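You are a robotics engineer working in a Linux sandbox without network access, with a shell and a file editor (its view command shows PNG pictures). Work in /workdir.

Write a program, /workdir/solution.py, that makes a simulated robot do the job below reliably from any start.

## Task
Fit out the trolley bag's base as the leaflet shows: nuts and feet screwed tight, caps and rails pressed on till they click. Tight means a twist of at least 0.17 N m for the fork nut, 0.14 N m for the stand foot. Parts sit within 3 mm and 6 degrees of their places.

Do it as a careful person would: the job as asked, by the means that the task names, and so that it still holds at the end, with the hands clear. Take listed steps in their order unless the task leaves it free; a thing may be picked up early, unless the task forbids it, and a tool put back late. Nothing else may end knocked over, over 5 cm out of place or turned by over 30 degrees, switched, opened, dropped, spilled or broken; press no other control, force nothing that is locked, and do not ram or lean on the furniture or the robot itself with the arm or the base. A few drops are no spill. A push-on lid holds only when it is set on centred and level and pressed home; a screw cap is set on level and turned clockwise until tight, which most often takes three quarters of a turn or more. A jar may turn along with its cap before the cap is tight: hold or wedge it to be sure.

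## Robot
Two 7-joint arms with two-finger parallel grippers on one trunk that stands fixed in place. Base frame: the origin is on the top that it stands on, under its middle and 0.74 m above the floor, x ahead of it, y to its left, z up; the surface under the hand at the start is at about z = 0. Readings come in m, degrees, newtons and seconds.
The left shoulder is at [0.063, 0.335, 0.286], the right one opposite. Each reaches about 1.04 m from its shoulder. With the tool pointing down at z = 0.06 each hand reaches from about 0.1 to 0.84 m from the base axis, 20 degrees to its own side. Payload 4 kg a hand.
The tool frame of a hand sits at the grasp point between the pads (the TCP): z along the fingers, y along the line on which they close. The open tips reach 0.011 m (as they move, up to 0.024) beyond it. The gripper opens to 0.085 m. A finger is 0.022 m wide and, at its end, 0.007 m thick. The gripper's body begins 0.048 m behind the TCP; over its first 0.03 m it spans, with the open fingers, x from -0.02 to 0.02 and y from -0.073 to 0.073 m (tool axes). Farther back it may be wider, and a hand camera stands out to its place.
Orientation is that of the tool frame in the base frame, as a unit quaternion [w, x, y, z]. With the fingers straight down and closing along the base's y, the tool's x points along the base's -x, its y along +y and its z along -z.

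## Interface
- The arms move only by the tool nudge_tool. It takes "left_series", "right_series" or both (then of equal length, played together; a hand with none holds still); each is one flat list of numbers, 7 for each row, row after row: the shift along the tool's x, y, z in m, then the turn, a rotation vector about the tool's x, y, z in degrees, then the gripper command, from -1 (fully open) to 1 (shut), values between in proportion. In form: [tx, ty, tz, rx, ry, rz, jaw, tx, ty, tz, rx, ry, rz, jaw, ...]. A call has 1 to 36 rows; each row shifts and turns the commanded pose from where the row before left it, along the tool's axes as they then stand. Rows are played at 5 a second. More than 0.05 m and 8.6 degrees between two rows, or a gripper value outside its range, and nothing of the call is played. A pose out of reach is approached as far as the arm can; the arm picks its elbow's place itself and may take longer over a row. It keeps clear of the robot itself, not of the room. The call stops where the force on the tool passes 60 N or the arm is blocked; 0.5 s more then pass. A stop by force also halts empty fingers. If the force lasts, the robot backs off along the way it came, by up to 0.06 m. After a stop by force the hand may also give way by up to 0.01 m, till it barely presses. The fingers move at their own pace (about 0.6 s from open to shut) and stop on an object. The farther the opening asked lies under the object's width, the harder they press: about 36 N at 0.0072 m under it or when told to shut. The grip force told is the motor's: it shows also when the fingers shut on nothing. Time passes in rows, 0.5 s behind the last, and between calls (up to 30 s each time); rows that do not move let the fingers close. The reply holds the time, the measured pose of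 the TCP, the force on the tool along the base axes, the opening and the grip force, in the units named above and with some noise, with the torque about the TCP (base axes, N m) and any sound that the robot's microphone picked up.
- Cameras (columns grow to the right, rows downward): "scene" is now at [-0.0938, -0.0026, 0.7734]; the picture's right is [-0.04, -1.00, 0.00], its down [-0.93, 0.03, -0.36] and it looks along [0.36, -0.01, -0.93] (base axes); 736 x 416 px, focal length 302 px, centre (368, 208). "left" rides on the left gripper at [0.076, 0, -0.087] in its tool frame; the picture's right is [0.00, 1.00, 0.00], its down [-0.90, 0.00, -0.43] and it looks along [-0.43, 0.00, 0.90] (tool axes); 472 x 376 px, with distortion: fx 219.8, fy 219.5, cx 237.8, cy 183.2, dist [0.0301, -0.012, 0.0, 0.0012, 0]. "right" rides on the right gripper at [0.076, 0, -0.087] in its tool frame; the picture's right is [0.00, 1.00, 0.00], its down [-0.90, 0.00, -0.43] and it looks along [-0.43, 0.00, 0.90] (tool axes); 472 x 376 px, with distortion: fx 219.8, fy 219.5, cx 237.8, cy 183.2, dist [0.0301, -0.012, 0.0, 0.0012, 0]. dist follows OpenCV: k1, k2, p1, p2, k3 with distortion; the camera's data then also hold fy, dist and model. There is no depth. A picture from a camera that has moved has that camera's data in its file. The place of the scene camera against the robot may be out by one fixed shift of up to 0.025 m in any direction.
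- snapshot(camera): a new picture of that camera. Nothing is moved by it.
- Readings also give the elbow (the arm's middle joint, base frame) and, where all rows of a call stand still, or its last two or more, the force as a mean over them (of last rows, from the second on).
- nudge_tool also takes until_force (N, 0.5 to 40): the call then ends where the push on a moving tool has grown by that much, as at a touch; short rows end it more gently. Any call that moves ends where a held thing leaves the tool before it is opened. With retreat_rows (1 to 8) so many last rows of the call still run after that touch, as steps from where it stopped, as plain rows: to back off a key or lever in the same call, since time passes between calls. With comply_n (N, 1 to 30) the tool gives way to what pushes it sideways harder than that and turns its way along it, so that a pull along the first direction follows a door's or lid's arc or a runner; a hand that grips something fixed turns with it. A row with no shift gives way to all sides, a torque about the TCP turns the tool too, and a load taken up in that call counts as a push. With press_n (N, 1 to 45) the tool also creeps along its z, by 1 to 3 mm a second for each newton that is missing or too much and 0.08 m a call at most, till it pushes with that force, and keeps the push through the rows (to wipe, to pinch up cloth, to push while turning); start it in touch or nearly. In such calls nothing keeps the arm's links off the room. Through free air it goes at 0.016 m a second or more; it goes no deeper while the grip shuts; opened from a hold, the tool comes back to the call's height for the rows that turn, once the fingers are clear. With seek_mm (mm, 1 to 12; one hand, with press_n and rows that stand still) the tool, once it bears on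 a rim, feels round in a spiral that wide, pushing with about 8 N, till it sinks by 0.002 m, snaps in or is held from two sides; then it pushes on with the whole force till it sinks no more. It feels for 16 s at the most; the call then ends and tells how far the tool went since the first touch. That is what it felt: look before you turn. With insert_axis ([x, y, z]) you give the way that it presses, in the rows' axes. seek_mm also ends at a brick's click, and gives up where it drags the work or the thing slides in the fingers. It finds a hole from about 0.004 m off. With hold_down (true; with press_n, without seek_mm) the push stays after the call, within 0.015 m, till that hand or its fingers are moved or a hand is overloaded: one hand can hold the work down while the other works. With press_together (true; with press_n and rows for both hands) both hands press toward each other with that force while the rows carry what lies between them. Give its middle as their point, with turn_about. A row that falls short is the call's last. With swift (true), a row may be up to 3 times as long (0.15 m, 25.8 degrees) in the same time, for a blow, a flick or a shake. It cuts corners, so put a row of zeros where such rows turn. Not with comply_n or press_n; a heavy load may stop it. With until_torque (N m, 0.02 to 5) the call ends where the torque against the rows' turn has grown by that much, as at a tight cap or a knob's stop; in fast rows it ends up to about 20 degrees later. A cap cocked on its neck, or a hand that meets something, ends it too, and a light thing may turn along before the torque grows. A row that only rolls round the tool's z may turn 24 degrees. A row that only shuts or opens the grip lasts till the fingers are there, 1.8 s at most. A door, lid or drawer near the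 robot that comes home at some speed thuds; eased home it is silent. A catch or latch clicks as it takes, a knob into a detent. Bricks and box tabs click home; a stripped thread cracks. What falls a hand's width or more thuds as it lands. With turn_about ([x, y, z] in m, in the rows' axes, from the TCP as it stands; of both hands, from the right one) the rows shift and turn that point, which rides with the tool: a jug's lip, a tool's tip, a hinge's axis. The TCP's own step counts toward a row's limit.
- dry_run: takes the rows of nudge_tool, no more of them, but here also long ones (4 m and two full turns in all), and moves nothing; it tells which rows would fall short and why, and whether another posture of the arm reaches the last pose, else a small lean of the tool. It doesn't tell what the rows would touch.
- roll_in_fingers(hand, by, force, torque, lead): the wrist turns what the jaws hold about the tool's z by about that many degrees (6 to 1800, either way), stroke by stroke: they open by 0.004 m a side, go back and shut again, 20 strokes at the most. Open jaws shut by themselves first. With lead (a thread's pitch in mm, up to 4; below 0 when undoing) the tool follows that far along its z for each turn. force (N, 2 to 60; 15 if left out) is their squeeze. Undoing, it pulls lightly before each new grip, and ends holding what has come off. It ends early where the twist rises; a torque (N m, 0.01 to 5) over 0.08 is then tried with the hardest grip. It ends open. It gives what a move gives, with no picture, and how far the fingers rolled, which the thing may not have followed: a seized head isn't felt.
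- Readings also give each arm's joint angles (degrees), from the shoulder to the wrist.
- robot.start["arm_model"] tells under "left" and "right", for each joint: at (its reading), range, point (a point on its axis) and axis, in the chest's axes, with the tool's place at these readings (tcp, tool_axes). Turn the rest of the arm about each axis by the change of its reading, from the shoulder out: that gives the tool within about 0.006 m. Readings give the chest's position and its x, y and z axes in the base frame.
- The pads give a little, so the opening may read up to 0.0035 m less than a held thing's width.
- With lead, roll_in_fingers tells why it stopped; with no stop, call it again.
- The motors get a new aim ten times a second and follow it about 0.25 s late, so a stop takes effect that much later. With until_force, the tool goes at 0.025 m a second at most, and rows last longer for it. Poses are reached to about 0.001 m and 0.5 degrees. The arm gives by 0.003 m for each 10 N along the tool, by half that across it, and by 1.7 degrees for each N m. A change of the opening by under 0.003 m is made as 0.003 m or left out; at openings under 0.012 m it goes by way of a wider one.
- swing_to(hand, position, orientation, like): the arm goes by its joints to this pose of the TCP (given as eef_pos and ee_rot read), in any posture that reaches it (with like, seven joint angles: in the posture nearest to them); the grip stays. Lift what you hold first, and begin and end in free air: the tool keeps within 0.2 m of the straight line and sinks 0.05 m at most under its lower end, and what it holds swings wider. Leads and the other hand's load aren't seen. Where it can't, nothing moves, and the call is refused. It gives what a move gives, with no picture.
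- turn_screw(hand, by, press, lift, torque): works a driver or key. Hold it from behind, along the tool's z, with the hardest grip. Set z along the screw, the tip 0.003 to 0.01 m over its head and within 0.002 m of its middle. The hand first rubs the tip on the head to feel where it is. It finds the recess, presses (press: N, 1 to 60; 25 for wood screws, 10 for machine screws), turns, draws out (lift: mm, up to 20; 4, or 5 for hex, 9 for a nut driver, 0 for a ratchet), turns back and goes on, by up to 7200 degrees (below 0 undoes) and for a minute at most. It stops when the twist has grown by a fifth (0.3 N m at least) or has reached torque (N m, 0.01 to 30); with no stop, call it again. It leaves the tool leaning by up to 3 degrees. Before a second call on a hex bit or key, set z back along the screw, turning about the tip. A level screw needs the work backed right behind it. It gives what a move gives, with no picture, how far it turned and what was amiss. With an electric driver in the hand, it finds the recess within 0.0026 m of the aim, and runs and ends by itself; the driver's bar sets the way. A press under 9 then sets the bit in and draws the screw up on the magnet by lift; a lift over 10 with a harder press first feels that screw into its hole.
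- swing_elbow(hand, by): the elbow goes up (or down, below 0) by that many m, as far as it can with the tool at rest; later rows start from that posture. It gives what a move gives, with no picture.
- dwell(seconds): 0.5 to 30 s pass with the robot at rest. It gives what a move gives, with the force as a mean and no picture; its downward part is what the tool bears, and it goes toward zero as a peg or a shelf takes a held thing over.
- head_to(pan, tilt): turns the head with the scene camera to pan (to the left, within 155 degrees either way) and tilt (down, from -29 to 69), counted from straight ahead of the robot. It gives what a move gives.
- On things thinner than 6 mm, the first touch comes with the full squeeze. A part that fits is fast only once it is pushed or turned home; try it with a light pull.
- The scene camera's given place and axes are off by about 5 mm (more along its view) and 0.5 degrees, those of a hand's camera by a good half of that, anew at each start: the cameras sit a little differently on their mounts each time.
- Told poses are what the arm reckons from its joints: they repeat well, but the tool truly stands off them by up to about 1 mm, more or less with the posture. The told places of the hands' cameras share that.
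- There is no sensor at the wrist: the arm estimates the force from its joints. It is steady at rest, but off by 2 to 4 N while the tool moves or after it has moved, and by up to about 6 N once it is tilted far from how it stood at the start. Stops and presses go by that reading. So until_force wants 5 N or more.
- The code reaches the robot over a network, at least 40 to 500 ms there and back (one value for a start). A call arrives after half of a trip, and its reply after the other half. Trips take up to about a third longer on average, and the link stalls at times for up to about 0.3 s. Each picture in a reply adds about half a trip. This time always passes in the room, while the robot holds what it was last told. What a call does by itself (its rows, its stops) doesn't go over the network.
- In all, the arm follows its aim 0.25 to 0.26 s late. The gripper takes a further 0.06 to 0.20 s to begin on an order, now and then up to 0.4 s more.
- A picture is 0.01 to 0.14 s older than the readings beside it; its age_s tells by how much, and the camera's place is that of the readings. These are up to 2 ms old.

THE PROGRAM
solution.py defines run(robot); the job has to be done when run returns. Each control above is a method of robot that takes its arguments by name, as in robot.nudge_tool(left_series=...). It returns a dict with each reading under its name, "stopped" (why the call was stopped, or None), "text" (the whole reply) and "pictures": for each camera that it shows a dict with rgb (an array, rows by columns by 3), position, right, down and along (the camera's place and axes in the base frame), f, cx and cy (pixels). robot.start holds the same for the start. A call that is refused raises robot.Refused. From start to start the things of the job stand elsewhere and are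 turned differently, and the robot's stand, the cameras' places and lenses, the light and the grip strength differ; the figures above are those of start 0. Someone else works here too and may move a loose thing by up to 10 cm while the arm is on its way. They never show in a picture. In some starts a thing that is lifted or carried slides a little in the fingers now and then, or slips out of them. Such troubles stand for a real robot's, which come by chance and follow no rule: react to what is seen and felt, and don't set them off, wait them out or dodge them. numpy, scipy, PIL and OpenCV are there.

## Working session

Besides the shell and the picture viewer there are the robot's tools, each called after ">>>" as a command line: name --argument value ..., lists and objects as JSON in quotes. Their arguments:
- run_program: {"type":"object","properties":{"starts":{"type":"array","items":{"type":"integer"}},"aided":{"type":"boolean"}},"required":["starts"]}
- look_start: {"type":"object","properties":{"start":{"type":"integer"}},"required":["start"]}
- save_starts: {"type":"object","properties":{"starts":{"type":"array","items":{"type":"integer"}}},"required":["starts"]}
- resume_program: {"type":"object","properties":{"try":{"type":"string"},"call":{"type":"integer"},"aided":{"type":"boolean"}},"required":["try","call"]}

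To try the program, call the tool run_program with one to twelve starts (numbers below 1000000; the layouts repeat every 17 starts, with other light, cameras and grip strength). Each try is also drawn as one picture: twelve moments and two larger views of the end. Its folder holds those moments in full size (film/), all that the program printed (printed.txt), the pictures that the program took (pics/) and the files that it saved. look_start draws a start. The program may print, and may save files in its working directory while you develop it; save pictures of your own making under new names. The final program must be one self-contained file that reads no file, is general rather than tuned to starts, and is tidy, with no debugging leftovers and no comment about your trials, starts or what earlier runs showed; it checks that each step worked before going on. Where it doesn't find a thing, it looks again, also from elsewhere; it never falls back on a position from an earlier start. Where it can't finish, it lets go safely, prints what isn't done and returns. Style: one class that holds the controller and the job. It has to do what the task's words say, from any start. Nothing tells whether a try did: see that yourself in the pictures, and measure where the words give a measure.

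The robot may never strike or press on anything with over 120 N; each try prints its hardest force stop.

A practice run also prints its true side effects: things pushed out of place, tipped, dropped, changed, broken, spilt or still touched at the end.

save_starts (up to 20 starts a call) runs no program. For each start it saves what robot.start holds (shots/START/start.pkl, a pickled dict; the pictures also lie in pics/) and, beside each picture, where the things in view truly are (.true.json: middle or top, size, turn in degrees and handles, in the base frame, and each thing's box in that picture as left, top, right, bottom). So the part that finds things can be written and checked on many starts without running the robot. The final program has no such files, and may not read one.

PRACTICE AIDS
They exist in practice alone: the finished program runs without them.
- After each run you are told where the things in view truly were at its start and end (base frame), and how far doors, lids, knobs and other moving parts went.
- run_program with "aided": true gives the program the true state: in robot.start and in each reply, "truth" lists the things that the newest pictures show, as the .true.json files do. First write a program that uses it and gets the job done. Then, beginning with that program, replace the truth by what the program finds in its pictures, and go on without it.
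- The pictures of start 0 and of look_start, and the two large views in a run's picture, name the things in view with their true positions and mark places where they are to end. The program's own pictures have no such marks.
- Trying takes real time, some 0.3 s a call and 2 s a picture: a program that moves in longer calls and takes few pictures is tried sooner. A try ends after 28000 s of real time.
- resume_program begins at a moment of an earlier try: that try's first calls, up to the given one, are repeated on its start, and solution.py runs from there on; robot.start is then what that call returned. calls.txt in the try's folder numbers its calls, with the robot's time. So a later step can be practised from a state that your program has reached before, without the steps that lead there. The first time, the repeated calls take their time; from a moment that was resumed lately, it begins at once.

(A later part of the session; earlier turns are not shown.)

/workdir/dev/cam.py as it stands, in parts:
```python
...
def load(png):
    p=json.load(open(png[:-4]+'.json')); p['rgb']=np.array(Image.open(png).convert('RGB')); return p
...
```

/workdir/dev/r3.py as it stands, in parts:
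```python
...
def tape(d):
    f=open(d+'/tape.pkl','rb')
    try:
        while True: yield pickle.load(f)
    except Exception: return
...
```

```bash
cd /workdir && cat dev/dbg.py; cat src/h_see.py
```

```text
# ================================================================ debugging layer
import pickle, time, traceback, sys, os
np.set_printoptions(precision=2, suppress=True, linewidth=200)
cv2.setNumThreads(1)
NAME = {k.name: k for k in KINDS}; NAME['trolley wheel'] = WHEEL
def mm(v): return (np.asarray(v) * 1000).round(1)
def mid(p): return carry(p.pose, p.kind.shape.middle)
def desc(p): return f"{p.kind.name}{(mid(p)*1000).round().astype(int)}z{p.pose[2,2]:.2f} s{getattr(p,'score',0):.0f} e{p.share:.2f} g{p.grain*1000:.1f}"
def sname(s): return s.kind.name + ' ' + 'LR'[s.side < 0]
class Pick(pickle.Pickler):
    def persistent_id(s, o):
        if isinstance(o, Bag):
            for k in KINDS:
                if o is k: return ('kind', k.name)
            return ('bag', id(o), vars(o)) if False else None
        return None
    def reducer_override(s, o):
        if isinstance(o, Bag): return dict, (), None, None, iter([('__bag__', 1)] + list(vars(o).items()))
        return NotImplemented
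class Unpick(pickle.Unpickler):
    def persistent_load(s, pid): return NAME[pid[1]]
def rebag(o, memo):
    if id(o) in memo: return memo[id(o)]
    if isinstance(o, dict):
        if '__bag__' in o:
            b = memo[id(o)] = Bag()
            for k, v in o.items():
                if k != '__bag__': setattr(b, k, rebag(v, memo))
            return b
        return {k: rebag(v, memo) for k, v in o.items()}
    if isinstance(o, list): return [rebag(v, memo) for v in o]
    return o
def load_state(path): return rebag(Unpick(open(path, 'rb')).load(), {})
class Dbg(Fitter):
    SKIP = ('robot', 'out', 'tape', 'truth', 'quiet')
    def __init__(s, robot, state=None, quiet=False):
        s.quiet = quiet; s.out = sys.stdout if quiet else open('log.txt', 'w', buffering=1); s.tape = None if quiet else open('tape.pkl', 'wb'); s.truth = []
        if state:
            vars(s).update(load_state(state)); s.robot = robot
            s.state.update({k: v for k, v in robot.start.items() if k != 'pictures'})
            s.survey = lambda: None
            if not hasattr(s, 'aims'): s.aims = {h: s.tool(h) for h in HANDS}
        else:
            s.n = 0; super().__init__(robot)
            if s.tape: pickle.dump(robot.start, open('start.pkl', 'wb'))
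    def dump(s):
        if s.quiet: return
        d = {k: v for k, v in vars(s).items() if k not in s.SKIP and not callable(v)}
        d['state'] = {k: v for k, v in s.state.items() if k != 'pictures'}
        Pick(open(f'state_{s.n}.pkl', 'wb')).dump(d)
    def log(s, *a): print(f"   [{s.n}]", *[f'{x:.4f}' if isinstance(x, float) else x for x in a], file=s.out)
    def call(s, control, **a):
        robot = s.robot
        class Tap:
            Refused = robot.Refused
            def __getattr__(_, name):
                def go(**k):
                    t0 = s.state['time_s']
                    try: r = getattr(robot, name)(**k)
                    except robot.Refused as e:
                        s.log('REFUSED', name, str(e)[:200])
                        if s.tape: pickle.dump((s.n, name, k, str(e)), s.tape); s.tape.flush()
                        raise
                    s.n += 1; s.note(name, k, r, t0); return r
                return go
        s.robot = Tap()
        try: return super().call(control, **a)
        finally: s.robot = robot
    def note(s, name, k, r, t0):
        if s.tape:
            pics = {c: {**p, 'rgb': cv2.imencode('.png', np.asarray(p['rgb']))[1]} for c, p in r.get('pictures', {}).items()}
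            pickle.dump((s.n, name, k, {**r, 'pictures': pics}), s.tape); s.tape.flush()
        if 'truth' in r: s.truth = r['truth']
        h = k.get('hand') or ('left' if 'left_series' in k else 'right' if 'right_series' in k else None)
        extra = {a: b for a, b in k.items() if a not in ('hand', 'left_series', 'right_series', 'position', 'orientation', 'like')}
        line = f"{s.n} t{r.get('time_s', 0):.0f} {name} {extra or ''}"
        if h and h + '_eef_pos' in r:
            T = pose_of(r[h + '_eef_pos'], Rotation.from_quat(np.roll(r[h + '_ee_rot'], -1)).as_matrix())
            line += f" {h[0]}{mm(T[:3,3])} l{lean_of(T):.0f} y{heading(T[:3,1]):.0f} w{r[h+'_gripper_width']*1000:.1f} F{np.round(r[h+'_force']).astype(int)}"
            if name == 'swing_to': line += f" dq{np.abs(np.array(r[h+'_joint angles'])-s.joints(h)).max():.0f} off{np.abs(np.array(r[h+'_joint angles'])-k['like']).max():.0f}"
        if s.held and 'truth' in r and h == s.held.hand and h + '_eef_pos' in r:
            c = [t for t in s.truth if NAME.get(t['name']) is s.held.kind]; p = carry(T @ s.held.in_hand, s.held.kind.shape.middle)
            if c: t = min(c, key=lambda t: np.linalg.norm(t['centre'] - p)); line += f" H{mm((t['centre'] - p) @ T[:3,:3])}t{t['tilt']}"
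        line += ''.join(' ' + l.upper() for l in r.get('text', '').split('\n') if l.startswith('heard'))
        if r.get('stopped'): line += ' STOP ' + r['stopped'].replace('the force on the tool changed by as much as was asked', 'touch')[:170]
        if name == 'roll_in_fingers': line += ' // ' + ' '.join(l for l in r['text'].split('\n') if 'roll' in l)[:200]
        print(line, file=s.out)
    def true_near(s, kind, p):
        c = [t for t in s.truth if NAME.get(t['name']) is kind]
        if not c: return ''
        t = min(c, key=lambda t: np.linalg.norm(t['centre'] - p))
        return f"true-est {mm(t['centre'] - p)} yaw{t['yaw']} tilt{t['tilt']}"
    def survey(s):
        super().survey(); s.log('PAN', mm(s.pan[:3, 3]), heading(s.pan[:3, 0]), 'cpu', time.process_time())
        for p in s.parts: s.log('  part', desc(p))
    def attempt(s, slot):
        slot.tries -= 1; s.dump(); slot.tries += 1
        print(f"=== [{s.n}] t{s.state['time_s']:.0f} cpu{time.process_time():.0f} {sname(slot)} try {slot.tries}", file=s.out)
        super().attempt(slot)
    def plan(s, slot, earlier=None):
        p = super().plan(slot, earlier)
        s.log('again' if earlier else 'plan', p and f"{p.pick.hand} {desc(p.part)} cost{p.cost:.1f} lean{lean_of(p.pick.tool):.0f} w{p.grasp.width*1000:.0f} open{p.pick.opening*1000:.0f} rest {p.rest}")
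        return p
    def study(s, views, closely=False):
        old = list(s.parts); super().study(views, closely)
        for p in old:
            if p not in s.parts: s.log('  -', desc(p))
        for p in s.parts:
            if p not in old and old: s.log('  +', desc(p), s.true_near(p.kind, mid(p)))
    def take(s, slot, plan):
        ok = super().take(slot, plan); s.log('take', bool(ok)); return ok
    def sight_held(s, view, grounded=False):
        h = s.held; old = h.in_hand; super().sight_held(view, grounded); p = h.in_hand
        s.log('  held' if apart(old, p)[0] < .002 and apart(old, p)[1] < 2.5 else '  SLID', mm(twist_between(old, p)[:3]), np.degrees(twist_between(old, p)[3:]), s.true_near(h.kind, carry(s.tool(h.hand) @ p, h.kind.shape.middle)))
    def sight_pan(s, slot, views):
        old = s.pan; p = super().sight_pan(slot, views)
        s.log('  pan', mm(p[:3, 3]), np.degrees(rotation_vector(p))); return p
    def confirm(s, slot, *a):
        super().confirm(slot, *a); s.log('DONE' if slot.done else 'NOT DONE', sname(slot), s.true_near(slot.kind, carry(s.pan @ slot.pose, slot.kind.shape.middle)))
def guarded(f, job):
    try: job()
    except Exception: f.log(traceback.format_exc()); print(traceback.format_exc()[-120:])
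    f.log('END cpu', time.process_time()); print(f"t{f.state['time_s']:.0f} cpu{time.process_time():.0f}")
    # ------------------------------------------------------------ taking pictures

    def shoot(self, camera):
        picture = self.call("snapshot", camera=camera)["pictures"][camera]
        view = make_view({**picture, "position": picture["position"] + self.offsets.get(camera, 0 * Z)}, self.mounts[camera])
        view.tool = self.tool(camera) if camera in HANDS else None
        view.hands = [(hand_model(round(self.width(hand) / MM)).shape, self.tool(hand)) for hand in HANDS]
        if self.held:
            view.hands.append((self.held.kind.shape, self.tool(self.held.hand) @ self.held.in_hand))
        view.links = MAST + [link for hand in HANDS for link in self.links(hand, self.joints(hand))[:5 - (hand == camera)]]
        return view

    def look(self, camera):
        view = self.shoot(camera)
        read_colours(view, self.pan)
        return view

    def in_sight(self, hand, joints, target):
        """Whether the robot itself leaves the hand's camera a free line to the target."""
        line = np.linspace((forward(self.arms[hand], joints)[0] @ CAMERA)[:3, 3], target, 20)
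        return all(along_segment(a, b, line).min() > radius - 0.005
                   for a, b, radius in MAST + self.resting[other_hand(hand)] + self.links(hand, joints)[:3])

    def look_at(self, hands, target, distance, options):
        """Looks at the target from the easiest of the options, (cost, yaw, pitch); returns the view, or None."""
        best, sight_line = None, CAMERA[:3, :3] @ unit((0, -0.33, 1))
        for (cost, yaw, pitch), hand in itertools.product(sorted(options), hands):
            cost += 3 * (other_hand(hand) not in self.parked)
            tool = pose_of(target) @ pointing_down(yaw, pitch) @ pose_of(-distance * sight_line - CAMERA[:3, 3])
            if (best and cost > best[0]) or not self.hand_has_room(tool, OPEN, self.obstacles(), 0.03):
                continue
            reach = self.posture(hand, tool, OPEN, self.joints(hand))
            cost += reach.cost + reach.cramped if reach else np.inf
            if (cost < (best[0] if best else np.inf) and self.in_sight(hand, reach.joints, target)
                    and self.posture(hand, self.raised(hand, tool), OPEN, reach.joints, 60)):
                best = cost, hand, tool, reach.joints
        if not best:
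            return None
        _, hand, tool, joints = best
        if self.jaws[hand] < OPEN:
            self.lift(hand)
            self.grip(hand, OPEN)
        try:
            self.travel(hand, tool, joints)
        except Stuck:
            return None
        return self.look(hand)

    def overlook(self, hand, pose, like):
        """Looks at where the hand is to go, from higher up and, if there is room, from the side."""
        vantages = [self.raised(hand, pose @ shift(y=sideways)) for sideways in (0.05, -0.05)]
        vantages.sort(key=lambda vantage: apart(vantage, self.tool(hand))[0])
        roomy = [vantage for vantage in vantages if (reach := self.posture(hand, vantage, OPEN, like, 70)) and reach.cramped < 2]
        self.travel(hand, roomy[0] if roomy else self.raised(hand, pose), like)
        return self.look(hand)

    def descend(self, hand, pose):
        """Moves over the pose and down to it."""
        above = self.raised(hand, pose)
        if apart(above, pose)[0] > 0.02:
            self.slide(hand, above)
        self.slide(hand, pose, 0.018)
        if not self.is_at(hand, pose, 0.01):
            raise Stuck(f"the {hand} hand doesn't get down to its work")

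    # ------------------------------------------------------------ finding the pan

    def find_pan(self):
        """Finds the pan roughly with the scene camera, turning the head if need be."""
        pan, tilt = self.state["head pan, tilt"]
        for turned in (0, 20, -20):
            if turned:
                self.call("head_to", pan=pan + turned, tilt=tilt)
            pose = spot_pan(self.shoot("scene"))
            if pose is not None:
                self.pan = pose
                return
        raise Stuck("the pan is not in sight")

    def calibrate(self, hand):
        """Finds the pan and how the hand's camera sits, from views all round; returns the pan's pose and the views."""
        side, facing = SIDES[hand], heading(self.pan[:3, 3] - self.arms[hand].shoulder)
        close = [self.look_at([hand], self.pan[:3, 3], 0.24, [
            (abs(more) / 15 + abs(steeper) / 10, facing + side * yaw + more, pitch + steeper)
            for more in range(-45, 46, 15) for steeper in (0, -10, 10)]) for yaw, pitch in ((-60, 0), (-150, 15), (-240, -10))]
        wide = [self.look_at([hand], carry(self.pan, (x, side * y, -0.027)), 0.33, [
            (abs(pitch - 10) / 15, yaw, pitch) for yaw in range(0, 360, 30) for pitch in (-20, -5, 10, 25)])
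            for x, y in ((0.1, 0.32), (-0.15, 0.2))]
        close, views = [view for view in close if view], [view for view in close + wide if view]
        if len(close) < 2:
            raise Stuck(f"the {hand} hand gets no view of the pan")
        belief, camera = (self.pan, stiffness((30, 30, 0.2, 0.05, 0.05, 5))), stiffness((2.5, 2.5, 5, 0.3, 0.3, 0.3))
        for view in views:
            view.matter = redness(view)
        fit = refine(PAN, self.pan, close, (30, 20, 12, 6), belief, camera=camera)
        for view in views:
            view.pose = view.told @ fit.mount
        fit = refine(PAN, fit.pose, views, (8, 4, 3, 2), belief, camera=camera)
        for view in views:
            view.matter = 1 - view.matter
        fit = refine(FITTED_PAN, fit.pose, views, (3, 2, 2), belief, camera=camera)
        if fit.share < 0.4:
            raise Stuck(f"the {hand} hand's camera doesn't make out the pan")
        self.mounts[hand] = fit.mount
        return fit.pose, views

    def survey(self):
        """Finds the pan and the parts that lie in plain view."""
        for hand in HANDS:
            self.park(hand)
        self.find_pan()
        scene, pans, views = self.look("scene"), [], []
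        for hand in HANDS:
            pan, seen = self.calibrate(hand)
            self.pan, pans, views = levelled(pan), pans + [pan], views + seen
        self.pan = levelled(np.mean(pans, axis=0))
        fixed, camera = (self.pan, stiffness([0.01] * 6)), stiffness((15, 15, 15, 0.5, 0.5, 0.5))
        scene.matter = redness(scene)
        refine(PAN, self.pan, [scene], (16, 8, 4, 2), fixed, camera=camera)
        scene.matter = None
        self.mounts["scene"] = refine(make_shape(PAN.pieces + BOARD.pieces, spacing=5), self.pan, [scene], (4, 2, 2), fixed,
                                      camera=camera).mount
        for view in (*views, scene):
            read_colours(view, self.pan)
        self.study([*views, scene])

    def sight_pan(self, slot, views):
        """The pan's pose as these views of a slot show it."""
        near = tuple(other for other in self.slots
                     if other.done and other is not slot and apart(other.pose, slot.pose)[0] < 0.1)
        others = [(part.kind.shape, part.pose) for part in self.parts] + [
            (other.kind.shape, self.pan @ other.pose) for other in self.slots if other.filled and other not in near]
        red = [Bag(**{**vars(view), "matter": redness(view)}) for view in views]
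        fit = max((refine(assembly(near), self.pan, red, reaches, (self.pan, stiffness((3, 3, 0.6, 0.1, 0.1, 1))), others)
                   for reaches in ((3, 2, 2), (12, 6, 3, 2))), key=lambda fit: fit.share - apart(fit.pose, self.pan)[0] / 0.1)
        self.log("  pan share", fit.share, fit.length)  #D
        if fit.share < 0.35:
            self.find_pan()
            raise Stuck("the pan isn't where it was")
        self.pan = levelled(fit.pose)
        if slot.kind in (WHEEL, PIN, AXLE_CAP):
            belief = fit.pose, stiffness((0.5, 0.5, 0.3, 0.05, 0.05, 0.2))
            plain = [Bag(**{**vars(view), "matter": None}) for view in views]
            fit = refine(assembly(tuple(slot.hosts), False), fit.pose, plain, (3, 2), belief, others)
        return fit.pose

    def standoff(self, slot, pan, views):
        """How far the views show the slot's part to stand out of its seat; None if it isn't there."""
        seat, way = pan @ slot.pose, pan[:3, :3] @ slot.way
        others = [(other.kind.shape, pan @ other.pose) for other in self.slots if other.filled and other is not slot]
        hold, plain = stiffness((0.6, 0.6, 0.6, 1, 1, 1)), [Bag(**{**vars(view), "matter": None}) for view in views]
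        fits = [refine(slot.kind.shape, start, plain, (2, 2), (start, hold), others)
                for start in (moved(seat, -way * out) for out in np.arange(0, 15, 2) * MM)]
        self.log("  standoff", np.array([fit.share for fit in fits]), fits[0].length)  #D
        best = max(fits, key=lambda fit: fit.share + 0.15 * (fit is fits[0]))
        return (seat[:3, 3] - best.pose[:3, 3]) @ way if best.share > 0.3 else None

    def sight_held(self, view, grounded=False):
        """Finds anew how the part lies between the fingers.

        One picture doesn't tell its depth: a part on the ground is sought sideways, and a carried one downwards.
        """
        held = self.held
        riding = [Bag(**{**vars(view), "pose": inverse(view.tool) @ view.pose, "blind": None, "matter": None})]
        fingers = [(hand_model(round(self.width(held.hand) / MM)).shape, np.eye(4))]
        axes = aligning(Z, unit(-view.tool[2, :3] * (1, 0, 1) + 1e-6 * Z)) @ turn(Y, 90 * grounded)
        hold, pivot = stiffness((0.08, 0.1, 0.5, 0.1, 0.4, 0.1), axes), carry(held.in_hand, held.kind.shape.middle) * Z
        best = None
        for slid, tipped in itertools.product((0, 3, -3, 6), (0, 4, -4, 9, -9)):
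            start = pose_of(pivot + axes[:3, 2] * slid * MM) @ turn(Y, tipped) @ pose_of(-pivot) @ held.in_hand
            fit = refine(held.kind.shape, start, riding, (3, 2, 2), (start, hold), fingers, swell=0.5)
            distance, angle = apart(fit.pose, held.in_hand)
            fit.merit = fit.share - 0.018 * (distance / MM + angle)
            best = max(best or fit, fit, key=lambda fit: fit.merit)
            if best.merit > 0.75:
                break
        self.log("  held share", best.share, best.length)  #D
        if best.share > 0.4:
            held.in_hand = best.pose

    # ------------------------------------------------------------ finding the parts

    def lacking(self, kind):
        return (kind.count - sum(part.kind is kind for part in self.parts)
                - sum(slot.kind is kind and slot.filled for slot in self.slots))

    def showing(self, views, points, but=None):
        """The finest views that show most of the points, weighed for what lies there, and what may hide it."""
        middle, things = points.mean(0), self.things(but)
        others = [(PAN, self.pan)] + [(shape, pose) for shape, pose in things
                                      if np.linalg.norm(carry(pose, shape.middle) - middle) < 0.15]
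        views = sorted((view for view in views if visible(view, points, others).mean() > 0.55),
                       key=lambda view: pixel_size(view, middle))[:3]
        views = [view for view in views if pixel_size(view, middle) < 2.2 * pixel_size(views[0], middle)]
        for view in views:
            weigh(view, things)
        return views, others

    def recognise(self, views, place, reach, kinds=KINDS):
        """Adds the part that lies near the place, if there is one."""
        views, others = self.showing(views, place + 0.01 * np.array([0 * X, X, -X, Y, -Y]))
        kinds = [kind for kind in kinds if any(slot.kind is kind and not slot.filled for slot in self.slots)]
        fits = identify(views, place, self.pan, others, kinds, reach) if views and kinds else []
        part = max(fits, key=lambda fit: fit.score * (1 if self.lacking(fit.kind) > 0 else 0.85), default=None)
        if part and plausible(part):
            part.grain, part.visited = pixel_size(views[0], place), False
            self.parts.append(part)

    def recheck(self, part, views, closely):
        """Sees whether the part still lies as known, and learns more of it from finer views."""
        middle = carry(part.pose, part.kind.shape.middle)
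        shown, others = self.showing(views, carry(part.pose, part.kind.skin[::3]), part)
        if not shown:
            return
        grain = pixel_size(shown[0], middle)
        if not closely or grain > 0.7 * part.grain:
            if part.cradle is None:
                fit = examine(part.kind, part.pose, shown, self.pan, others, part.rest, slack=0.005)
            else:
                fit = examine_cradle(part.kind, part.cradle, shown, self.pan, others)
            if plausible(fit) and fit.share > min(0.55, part.share - 0.15) and grain < 1.2 * part.grain:
                vars(part).update(vars(fit))
                return
            if grain >= 1.2 * part.grain and fit.cover > 0:
                return
        self.parts.remove(part)
        self.recognise(views, middle, 0.016)

    def study(self, views, closely=False):
        """Brings what is known of the loose parts up to date."""
        for part in list(self.parts):
            self.recheck(part, views, closely)
        for kind, pose in CRADLES:
            place = carry(self.pan @ pose, kind.shape.middle)
            if self.lacking(kind) > 0 and all(np.linalg.norm(carry(part.pose, part.kind.shape.middle) - place) > 0.02
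                                              for part in self.parts):
                self.recognise(views, place, 0.004, [kind])
        tried = []
        for view in views:
            while True:
                weigh(view, self.things())
                places = [place for place in blobs(view, self.pan) if all(np.linalg.norm(place - old) > 0.015 for old in tried)]
                if not places:
                    break
                tried.append(places[0])
                self.recognise(views, places[0], 0.036)
        cells = self.cells()
        for view in views:
            seen = visible(view, cells, [(PAN, self.pan)] + self.things())
            missed = ramp(np.linalg.norm(cells - view.pose[:3, 3], axis=1) / view.focal[0], 0.8 * MM, 4.5 * MM).clip(0.05)
            self.unseen *= np.where(seen, missed, 1).reshape(self.unseen.shape)

    def cells(self):
        cells = carry(self.pan, CELLS.reshape(-1, 3))
        return np.c_[cells[:, :2], ground_under(self.pan, cells) + 0.01]

    def suspect(self, place):
        """Notes that a part may now lie anywhere, most likely near the place."""
        distance = np.linalg.norm((self.cells() - place)[:, :2], axis=1).reshape(self.unseen.shape)
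        self.unseen += 0.2 + 3 / (1 + (distance / 0.1) ** 2)

    def search(self, kind):
        """Looks about till all the parts of the kind are known, first at doubtful parts, then at unseen places."""
        for turn_number in range(14):
            if self.lacking(kind) <= 0:
                return
            if turn_number % 5 == 0:
                self.study([self.look("scene")])
                continue
            cells = self.cells()
            likely = np.clip(1 - np.linalg.norm(np.maximum(np.abs(CELLS - (-0.03, 0, 0)) - (0.24, 0.46, 0), 0), axis=2) / 0.2, 0.1, 1)
            chances = cv2.GaussianBlur(self.unseen * likely, (0, 0), 2).ravel()
            leads = [(chances.max(), cells[chances.argmax()], None)]
            leads += [(2 if self.lacking(part.kind) < 0 else 0.1 * (part.grain > MM), carry(part.pose, part.kind.shape.middle), part)
                      for part in self.parts if not part.visited]
            _, place, part = max(leads, key=lambda lead: lead[0])
            if part:
                part.visited = True
            else:
                self.unseen *= np.where(np.linalg.norm(cells - place, axis=1) < 0.06, 0.4, 1).reshape(self.unseen.shape)
            view = self.look_at(HANDS, place, 0.2 if part else 0.26, [
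                (abs(pitch) / 12, yaw, pitch) for yaw in range(0, 360, 30) for pitch in (-35, -15, 0, 20)])
            if view:
                self.study([view], closely=True)
```

```bash
cd /workdir && cat > dev/n1.py <<'E'
import pickle,glob,numpy as np,sys
from scipy.spatial.transform import Rotation as Ro
np.set_printoptions(precision=2,suppress=True,linewidth=150)
out=[]
for f in sorted(glob.glob('runs/019_start*/tape.pkl')):
    fh=open(f,'rb'); prev={}
    while True:
        try: n,name,k,r=pickle.load(fh)
        except Exception: break
        if isinstance(r,str): continue
        for h in ('left','right'):
            if h+'_eef_pos' not in r: continue
            p=np.array(r[h+'_eef_pos']); R=Ro.from_quat(np.roll(r[h+'_ee_rot'],-1))
            if name=='nudge_tool' and h+'_series' in k and h in prev and not r['stopped'] and not prev[h][2] and 'press_n' not in k:
                rows=np.reshape(k[h+'_series'],(-1,7)); p0,R0,_=prev[h]; d=np.zeros(3); Rc=R0
                for w in rows: d+=Rc.apply(w[:3]); Rc=Rc*Ro.from_rotvec(np.radians(w[3:6]))
                out.append([np.linalg.norm(rows[:,:3],axis=1).sum()*1000,len(rows),np.abs(rows[:,3:6]).sum(),'until_force' in k,*((p-p0-d)*1000),*np.degrees((R*Rc.inv()).as_rotvec())])
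            if name!='snapshot': prev[h]=(p,R,bool(r['stopped']))
o=np.array(out); np.save('v/n1.npy',o)
for lo,hi in ((0,.01),(.01,1),(1,2),(2,4),(4,8),(8,20),(20,40),(40,70),(70,200)):
    q=o[(o[:,0]>=lo)&(o[:,0]<hi)&(o[:,2]<3)&(o[:,3]==0)]
    if len(q): print(lo,hi,len(q),'rms',np.sqrt((q[:,4:]**2).mean(0)),'mad',np.median(np.abs(q[:,4:7]),0)*1.48)
E
python3 dev/n1.py
```

```text
0 0.01 165 rms [0.23 0.33 0.53 0.11 0.07 0.12] mad [0.15 0.15 0.3 ]
0.01 1 34 rms [0.37 0.42 0.45 0.1  0.15 0.17] mad [0.32 0.36 0.44]
1 2 31 rms [0.51 0.46 0.51 0.13 0.11 0.16] mad [0.39 0.34 0.43]
2 4 387 rms [0.42 0.45 0.49 0.07 0.08 0.12] mad [0.41 0.44 0.5 ]
4 8 8 rms [0.39 0.28 0.39 0.13 0.18 0.24] mad [0.59 0.3  0.51]
8 20 449 rms [0.46 0.97 0.55 0.16 0.08 0.09] mad [0.43 0.74 0.49]
20 40 123 rms [0.54 1.01 0.61 0.22 0.1  0.08] mad [0.57 0.55 0.71]
40 70 1670 rms [0.47 0.49 0.59 0.11 0.09 0.07] mad [0.47 0.48 0.59]
70 200 897 rms [0.55 0.5  0.65 0.14 0.1  0.1 ] mad [0.55 0.51 0.67]
```

```bash
cd /workdir && cat > dev/n2.py <<'E'
import pickle,glob,numpy as np,sys
from scipy.spatial.transform import Rotation as Ro
np.set_printoptions(precision=2,suppress=True,linewidth=150)
# segments: runs of unstopped calls; in each, residual = measured - integrated rows
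S=[]
for f in sorted(glob.glob('runs/019_start*/tape.pkl')):
    fh=open(f,'rb'); cur={}; segs=[]
    while True:
        try: n,name,k,r=pickle.load(fh)
        except Exception: break
        if isinstance(r,str) or name=='snapshot': continue
        h=k.get('hand') or ('left' if 'left_series' in k else 'right')
        p=np.array(r[h+'_eef_pos'])*1000; R=Ro.from_quat(np.roll(r[h+'_ee_rot'],-1))
        if name=='swing_to':
            cur[h]=dict(kind='swing',p=np.array(k['position'])*1000,R=Ro.from_quat(np.roll(k['orientation'],-1)),res=[],F=[],prev=None); segs.append(cur[h]); cur[h]['res'].append(p-cur[h]['p']); continue
        if name!='nudge_tool' or 'press_n' in k or h not in cur: cur.pop(h,None); continue
        c=cur[h]; rows=np.reshape(k[h+'_series'],(-1,7)); p0=c['p'].copy(); q=p0.copy(); Rc=c['R']
        for w in rows: q+=Rc.apply(w[:3])*1000; Rc=Rc*Ro.from_rotvec(np.radians(w[3:6]))
        if r['stopped']:
            way=(q-p0)/np.linalg.norm(q-p0); on=p0+way*((p-p0)@way)
            cur[h]=dict(kind='stop',p=on,R=Rc,res=[],at=p-on,way=way,prev=c); segs.append(cur[h])
        else:
            c['p'],c['R']=q,Rc
            if np.abs(rows[:,:3]).sum()>0.001 and 'until_force' not in k: c['res'].append(p-q)
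    S+=segs
sw=[s for s in S if s['kind']=='swing' and len(s['res'])>=3]
print('swing first rms',np.sqrt(np.mean([s['res'][0]**2 for s in sw],0)),'mean',np.mean([s['res'][0] for s in sw],0))
for i in range(1,6):
    x=np.array([s['res'][i] for s in sw if len(s['res'])>i]); y=np.array([s['res'][0] for s in sw if len(s['res'])>i])
    print(i,len(x),'rms',np.sqrt((x**2).mean(0)),'mean',x.mean(0),'corr with first',[round(np.corrcoef(x[:,a],y[:,a])[0,1],2) for a in range(3)])
st=[s for s in S if s['kind']=='stop' and len(s['res'])>=4 and len(s['prev']['res'])>=4 and abs(s['way'][1])>.9]
A=np.array([np.mean(s['res'],0) for s in st]); B=np.array([np.mean(s['prev']['res'],0) for s in st]); C=np.array([s['at'] for s in st])
print(len(st),'after-before rms',(A-B).std(0),(A-B).mean(0),'after-at rms',(A-C).std(0),(A-C).mean(0),'within',np.sqrt(np.mean([np.var(s['res'],0,ddof=1) for s in st],0)))
for a in (0,2): print(np.linalg.lstsq(np.c_[B[:,a],C[:,a],np.ones(len(A))],A[:,a],rcond=None)[0])
print('along',np.mean([np.mean(s['res'],0)@s['way'] for s in st]),np.std([np.mean(s['res'],0)@s['way'] for s in st]))
for L in range(1,9):
    d=np.array([s['res'][i+L]-s['res'][i] for s in S for i in range(len(s['res'])-L)]); print(L,len(d),np.median(np.abs(d),0)*1.48)
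E
python3 dev/n2.py
```

```text
swing first rms [0.33 0.32 0.31] mean [-0.08 -0.01 -0.04]
1 127 rms [0.34 0.36 0.41] mean [-0.06  0.07 -0.07] corr with first [np.float64(0.02), np.float64(-0.01), np.float64(-0.03)]
2 127 rms [0.31 0.3  0.39] mean [-0.04  0.   -0.2 ] corr with first [np.float64(-0.12), np.float64(-0.07), np.float64(0.05)]
3 99 rms [0.32 0.31 0.38] mean [-0.01  0.02 -0.07] corr with first [np.float64(0.08), np.float64(0.04), np.float64(0.06)]
4 54 rms [0.3  0.38 0.41] mean [-0.08  0.06  0.15] corr with first [np.float64(0.05), np.float64(0.13), np.float64(-0.27)]
5 3 rms [0.64 0.23 0.32] mean [-0.58 -0.13 -0.15] corr with first [np.float64(0.99), np.float64(0.88), np.float64(0.95)]
369 after-before rms [0.23 0.38 0.36] [ 0.01 -0.   -0.21] after-at rms [0.37 0.31 0.47] [-0.02 -0.04 -0.27] within [0.34 0.36 0.45]
[0.83 0.17 0.01]
[ 0.91  0.24 -0.13]
along 0.12006542608462605 0.284319140894685
1 3678 [0.44 0.44 0.59]
2 3075 [0.47 0.45 0.68]
3 2489 [0.49 0.47 0.62]
4 1931 [0.47 0.51 0.61]
5 1527 [0.51 0.51 0.59]
6 1193 [0.49 0.5  0.63]
7 876 [0.53 0.52 0.84]
8 560 [0.54 0.59 0.82]
```

```bash
cd /workdir && cat dev/replay.py; ls dev; cat src/c_vision.py; python3 - <<'E'
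import numpy as np
R=np.load('v/e12.npy'); t,s=R[:,7],R[:,8]
print('seen-true sd',(s-t).std(),(s-t).mean(), 'worst',np.sort(s-t)[:8].round(1),np.sort(s-t)[-8:].round(1)); print(np.sort(t[s<5.8])[-15:].round(1))
E
```

```text
"""exec this: f=replay(run, n) gives a Dbg at state n whose robot answers from the tape."""
import sys,pickle,glob,json,os
src=''.join(open(f).read() for f in sorted(glob.glob('/workdir/src/[a-y]_*.py')))+open('/workdir/dev/dbg.py').read()
exec(compile(src,'core','exec'))
from PIL import Image
def tape(run):
    f=open(f'/workdir/runs/{run}/tape.pkl','rb'); out=[]
    try:
        while True: out.append(pickle.load(f))
    except Exception: return out
class End(Exception): pass
class Tape:
    class Refused(Exception): pass
    def __init__(s,run,n,until=None):
        s.t=[e for e in tape(run) if e[0]>n or (e[0]==n and isinstance(e[3],str))]; s.until=until
        s.start={} if n else pickle.load(open(f'/workdir/runs/{run}/start.pkl','rb'))
    def __getattr__(s,name):
        def go(**k):
            if not s.t: raise End('tape ends')
            n,nm,kk,r=s.t.pop(0)
            if s.until and n>s.until: raise End(n)
            if nm!=name: raise End(f'diverged at {n}: {name} against {nm}')
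            if isinstance(r,str): raise s.Refused(r)
            return {**r,'pictures':{c:{**p,'rgb':cv2.imdecode(p['rgb'],-1)} for c,p in r['pictures'].items()}}
        return go
def replay(run,n,until=None,cls=None):
    return (cls or Dbg)(Tape(run,n,until),f'/workdir/runs/{run}/state_{n}.pkl' if n else None,quiet=True)
def states(run): return sorted(int(f.split('_')[-1][:-4]) for f in glob.glob(f'/workdir/runs/{run}/state_*.pkl'))
def view_at(f,run,n,look=True,T=None):
    """The picture of call n as f would take it, with the readings of that moment."""
    T=T or tape(run)
    for m,nm,k,r in T:
        if m<n and not isinstance(r,str): f.state.update(r)
        if m==n and not isinstance(r,str):
            old=f.robot; f.robot=Tape.__new__(Tape); f.robot.t=[(m,nm,k,r)]; f.robot.until=None; f.n=n-1
            v=(f.look if look else f.shoot)(k['camera']); f.robot=old; v.rgb=v.image.astype(np.uint8); return v
def overlay(v,items,scale=4,pad=12,size=None,gamma=0.7,others=(),frame=None):
    E=[seen_edges(s,p,v,others) for s,p in items]
    allp=np.vstack([project(v,carry(p,s.corners)) for s,p in (frame or items)])
    lo=np.maximum(allp.min(0)-pad,0).astype(int); hi=np.minimum(allp.max(0)+pad,v.image.shape[1::-1]).astype(int)
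    if size: scale=size/max(hi-lo)
    crop=(255*(v.image[lo[1]:hi[1],lo[0]:hi[0]]/255.)**gamma).astype(np.uint8)
    im=cv2.resize(crop,None,fx=scale,fy=scale,interpolation=cv2.INTER_CUBIC)
    for k,e in enumerate(E):
        for q,o in zip(e.pixels,e.outline):
            a=(q-lo+0.5)*scale-0.5
            cv2.circle(im,tuple(np.round(a).astype(int)),1,[(0,255,0),(0,255,255),(255,255,0),(255,0,255)][k%4],-1)
    return im
def tile(ims,cols,out='/workdir/v/a.png'):
    w=max(i.shape[1] for i in ims);h=max(i.shape[0] for i in ims)
    M=np.zeros((h*((len(ims)+cols-1)//cols),w*cols,3),np.uint8)
    for k,i in enumerate(ims): M[(k//cols)*h:(k//cols)*h+i.shape[0],(k%cols)*w:(k%cols)*w+i.shape[1]]=i
    Image.fromarray(M).save(out)
armconst.py
base.py
cam.py
dbg.py
e1.py
e10.py
e11.py
e12.py
e12a.py
e12b.py
e2.py
e3.py
e4.py
e5.py
e6.py
e7.py
e8.py
e9.py
full.py
k1.py
lab.py
m1.py
m10.py
m11.py
m12.py
m13.py
m14.py
m2.py
m3.py
m4.py
m5.py
m6.py
m7.py
m8.py
m9.py
mkviews.py
mock.py
n1.py
n2.py
p1.py
p2.py
p3.py
p4.py
pall.sh
pp.py
r1.py
r2.py
r3.py
r4.py
r5.py
r6.py
replay.py
s1.py
s2.py
s3.py
t1.py
t2.py
v1.py
v10.py
v2.py
v3.py
v4.py
v5.py
v6.py
v7.py
v8.py
v9.py
vis.py
# ---------------------------------------------------------------- cameras and model fitting

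def make_view(picture, mount):
    """A picture with its camera; `mount` is how the camera truly sits against its told place."""
    axes = Rotation.from_matrix(np.array([picture["right"], picture["down"], picture["along"]], float).T)
    told = pose_of(picture["position"], axes.as_matrix())
    return Bag(told=told, pose=told @ mount, focal=np.array([picture["f"], picture.get("fy", picture["f"])]),
               centre=np.array([picture["cx"], picture["cy"]]), dist=np.array(picture.get("dist", np.zeros(5)), float),
               image=np.array(picture["rgb"], np.float32), matter=None, blind=None)


def project(view, points):
    local = (np.asarray(points, float).reshape(-1, 3) - view.pose[:3, 3]) @ view.pose[:3, :3]
    x, y = (local[:, :2] / np.maximum(local[:, 2:], 1e-3)).clip(-1.9, 1.9).T
    k1, k2, p1, p2, _ = view.dist
    r2 = x * x + y * y
    gain = 1 + k1 * r2 + k2 * np.minimum(r2, 2.5) ** 2
    return np.c_[x * gain + 2 * p1 * x * y + p2 * (r2 + 2 * x * x),
                 y * gain + 2 * p2 * x * y + p1 * (r2 + 2 * y * y)] * view.focal + view.centre


def rays_through(view, pixels):
    matrix = np.array([[view.focal[0], 0, view.centre[0]], [0, view.focal[1], view.centre[1]], [0, 0, 1]])
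    flat = cv2.undistortPoints(np.array(pixels, float).reshape(-1, 1, 2), matrix, view.dist).reshape(-1, 2)
    return np.c_[flat, np.ones(len(flat))] @ view.pose[:3, :3].T


def on_level(view, pixels, height):
    rays = rays_through(view, pixels)
    return view.pose[:3, 3] + rays * (height - view.pose[2, 3]) / np.minimum(rays[:, 2:], -1e-3)


def in_frame(view, pixels, border=3):
    return ((pixels >= border) & (pixels < np.array(view.image.shape[1::-1]) - border)).all(-1)


def sample(image, pixels):
    pixels = np.asarray(pixels, np.float32)
    if not len(pixels):
        return np.zeros(pixels.shape[:-1] + image.shape[2:], image.dtype)
    flat = pixels.reshape(len(pixels), -1, 2)
    values = cv2.remap(image, flat[..., 0], flat[..., 1], cv2.INTER_LINEAR, borderMode=cv2.BORDER_REPLICATE)
    return values.reshape(pixels.shape[:-1] + image.shape[2:])


def seen_edges(shape, pose, view, others=()):
    """The shape's edge points that this view shows, each with its pixel and its normal in the picture."""
    eye = carry(inverse(pose), view.pose[:3, 3])
    rays = shape.points - eye
    front1, front2 = (rays * shape.face1).sum(1) < 0, (rays * shape.face2).sum(1) < 0
    index = np.flatnonzero((front1 != front2) | (front1 & shape.sharp))
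    rays, limb = rays[index], (front1 != front2)[index]
    across = unit(np.cross(rays, shape.tangents[index]))
    across *= np.where((across * (shape.face1 + shape.face2)[index]).sum(1) < 0, -1, 1)[:, None]
    depth = np.linalg.norm(rays, axis=1)
    keep = first_hit(shape, eye, rays + across * 0.05 * MM) > 1 - 0.6 * MM / depth
    outline = limb & np.isinf(first_hit(shape, eye, rays + across * (depth * 1.5 / view.focal[0])[:, None]))
    world = carry(pose, shape.points[index])
    pixels = project(view, world)
    along = project(view, world + shape.tangents[index] @ pose[:3, :3].T * 0.1 * MM) - pixels
    scale = np.linalg.norm(along, axis=1) + 1e-9
    normals = np.c_[-along[:, 1], along[:, 0]] / scale[:, None]
    outward = project(view, world + across @ pose[:3, :3].T * 0.1 * MM) - pixels
    normals *= np.where((normals * outward).sum(1) < 0, -1, 1)[:, None]
    keep &= in_frame(view, pixels) & ((world - view.pose[:3, 3]) @ view.pose[:3, 2] > 0.02)
    if view.blind is not None and keep.any():
        keep &= sample(view.blind, pixels) == 0
    for other, other_pose in others:
        if keep.any():
            back = inverse(other_pose)
            other_eye = carry(back, view.pose[:3, 3])
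            keep[keep] = first_hit(other, other_eye, carry(back, world[keep]) - other_eye) > 1 - 0.6 * MM / depth[keep]
    weights = np.minimum(shape.lengths[index] * scale / (0.1 * MM), 4.0) / 2
    return Bag(points=shape.points[index][keep], pixels=pixels[keep], normals=normals[keep], outline=outline[keep],
               weights=weights[keep])


def seek_edges(view, edges, reach):
    """For each edge point, how far along its normal the picture's edge lies, and how clear it is (0 to 1)."""
    steps = np.arange(-reach - 2, reach + 2.01, 0.5)
    line = edges.pixels[:, None] + edges.normals[:, None] * steps[:, None]
    side = edges.normals[:, None, ::-1] * (-0.7, 0.7)
    profile = sum(sample(view.image, line + side * k) for k in (-1, 0, 1)) / 3
    slope = np.linalg.norm(profile[:, 4:] + profile[:, 3:-1] - profile[:, 1:-3] - profile[:, :-4], axis=2) / 3
    inner = slope[:, 1:-1]
    places = steps[3:-3]
    merit = np.where((inner >= slope[:, :-2]) & (inner > slope[:, 2:]), inner / (inner + 10), 0)
    if view.matter is not None:
        matter = sample(view.matter, line)
        drop = matter[:, :-6] - matter[:, 6:]
        merit *= np.where(edges.outline[:, None], np.clip(0.45 + 0.8 * drop, 0.1, 1), 1)
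    best = (merit * np.exp(-0.5 * (places / reach) ** 2)).argmax(1)
    row = np.arange(len(best))
    before, peak, after = slope[row, best], slope[row, best + 1], slope[row, best + 2]
    offsets = places[best] + 0.25 * np.clip((after - before) / (2 * peak - before - after + 1e-6), -1, 1)
    return offsets, np.where(merit[row, best] > 0, np.clip((peak - 2.5) / 6, 0, 1), 0)


def stiffness(spreads, axes=np.eye(3)):
    """The weight of a belief in a pose, from its spreads in mm along these axes and in degrees about them."""
    frame = np.kron(np.eye(2), axes[:3, :3])
    return frame @ np.diag(np.r_[np.array(spreads[:3]) * MM, np.radians(spreads[3:])] ** -2.0) @ frame.T


def twist_between(start, end):
    return np.r_[end[:3, 3] - start[:3, 3], rotation_vector(end[:3, :3] @ start[:3, :3].T)]


def refine(shape, pose, views, reaches, belief, others=(), camera=None, swell=0.001):
    """Pulls the shape's edges onto those of the pictures, held by a belief (a pose and its stiffness).

    With `camera`, the stiffness of the belief that the camera sits as told, its mount is fitted as well,
    and with it the arm's small error in each view. Glare may move the whole outline by about `swell` pixels.
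    """
    unknowns, beliefs = [pose], [belief]
    if camera is not None:
        unknowns += [inverse(views[0].told) @ views[0].pose] + [np.eye(4)] * len(views)
        beliefs += [(np.eye(4), camera)] + [(np.eye(4), stiffness((0.5, 0.5, 0.5, 0.1, 0.1, 0.1)))] * len(views)
    hold = block_diag(*(weight for _, weight in beliefs), swell ** -2)
    for reach in reaches:
        rows, found = [], []
        for index, view in enumerate(views):
            edges = seen_edges(shape, unknowns[0], view, others)
            world, told = carry(unknowns[0], edges.points), view.told[:3, :3]
            pull = np.array([((project(view, world + 0.1 * MM * axis) - edges.pixels) * edges.normals).sum(1)
                             for axis in (X, Y, Z)]).T / (0.1 * MM)
            blocks = [np.c_[pull, np.cross(world - unknowns[0][:3, 3], pull)]]
            if camera is not None:
                ride = -np.c_[pull @ told, np.cross(world - view.pose[:3, 3], pull) @ told]
                blocks += [ride] + [ride * (k == index) for k in range(len(views))]
            rows.append(np.c_[np.hstack(blocks), edges.outline])
            found.append(np.c_[(*seek_edges(view, edges, reach), edges.weights)] if len(world) else np.zeros((0, 3)))
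        rows, (offsets, clear, weights) = np.vstack(rows), np.vstack(found).T
        wanted = np.concatenate([twist_between(now, then) for now, (then, _) in zip(unknowns, beliefs)] + [[0]])
        step = np.zeros(len(hold))
        for tolerance in reach * np.array([1, 0.6, 0.4, 0.3, 0.25, 0.25]):
            trust = weights * clear / (1 + ((offsets - rows @ step) / tolerance) ** 2) ** 2 / max(0.7, 0.2 * reach) ** 2
            normal = rows.T @ (rows * trust[:, None]) + hold
            step = np.linalg.solve(normal, rows.T @ (trust * offsets) + hold @ wanted)
        unknowns = [twisted(now, twist) for now, twist in zip(unknowns, step[:-1].reshape(-1, 6))]
        for view, error in zip(views, unknowns[2:]):
            view.pose = view.told @ error @ unknowns[1]
    agreed = (weights * clear * np.exp(-0.5 * ((offsets - rows @ step) / 0.7) ** 2)).sum()
    return Bag(pose=unknowns[0], mount=unknowns[:2][-1], agreed=agreed, length=weights.sum(),
               share=agreed / max(weights.sum(), 1e-9), spread=np.sqrt(np.diag(np.linalg.inv(normal))))

seen-true sd 1.6047947427264844 -0.1294318309859155 worst [-14.5 -14.5 -14.5  -4.5  -3.4  -3.3  -3.2  -2.3] [1.9 2.  2.1 2.2 2.2 2.4 2.5 2.6]
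[ 5.2  5.2  5.2  5.3  5.6  5.6  5.7  5.8  5.8  5.9  6.2  6.2 14.5 14.5
 14.5]
```

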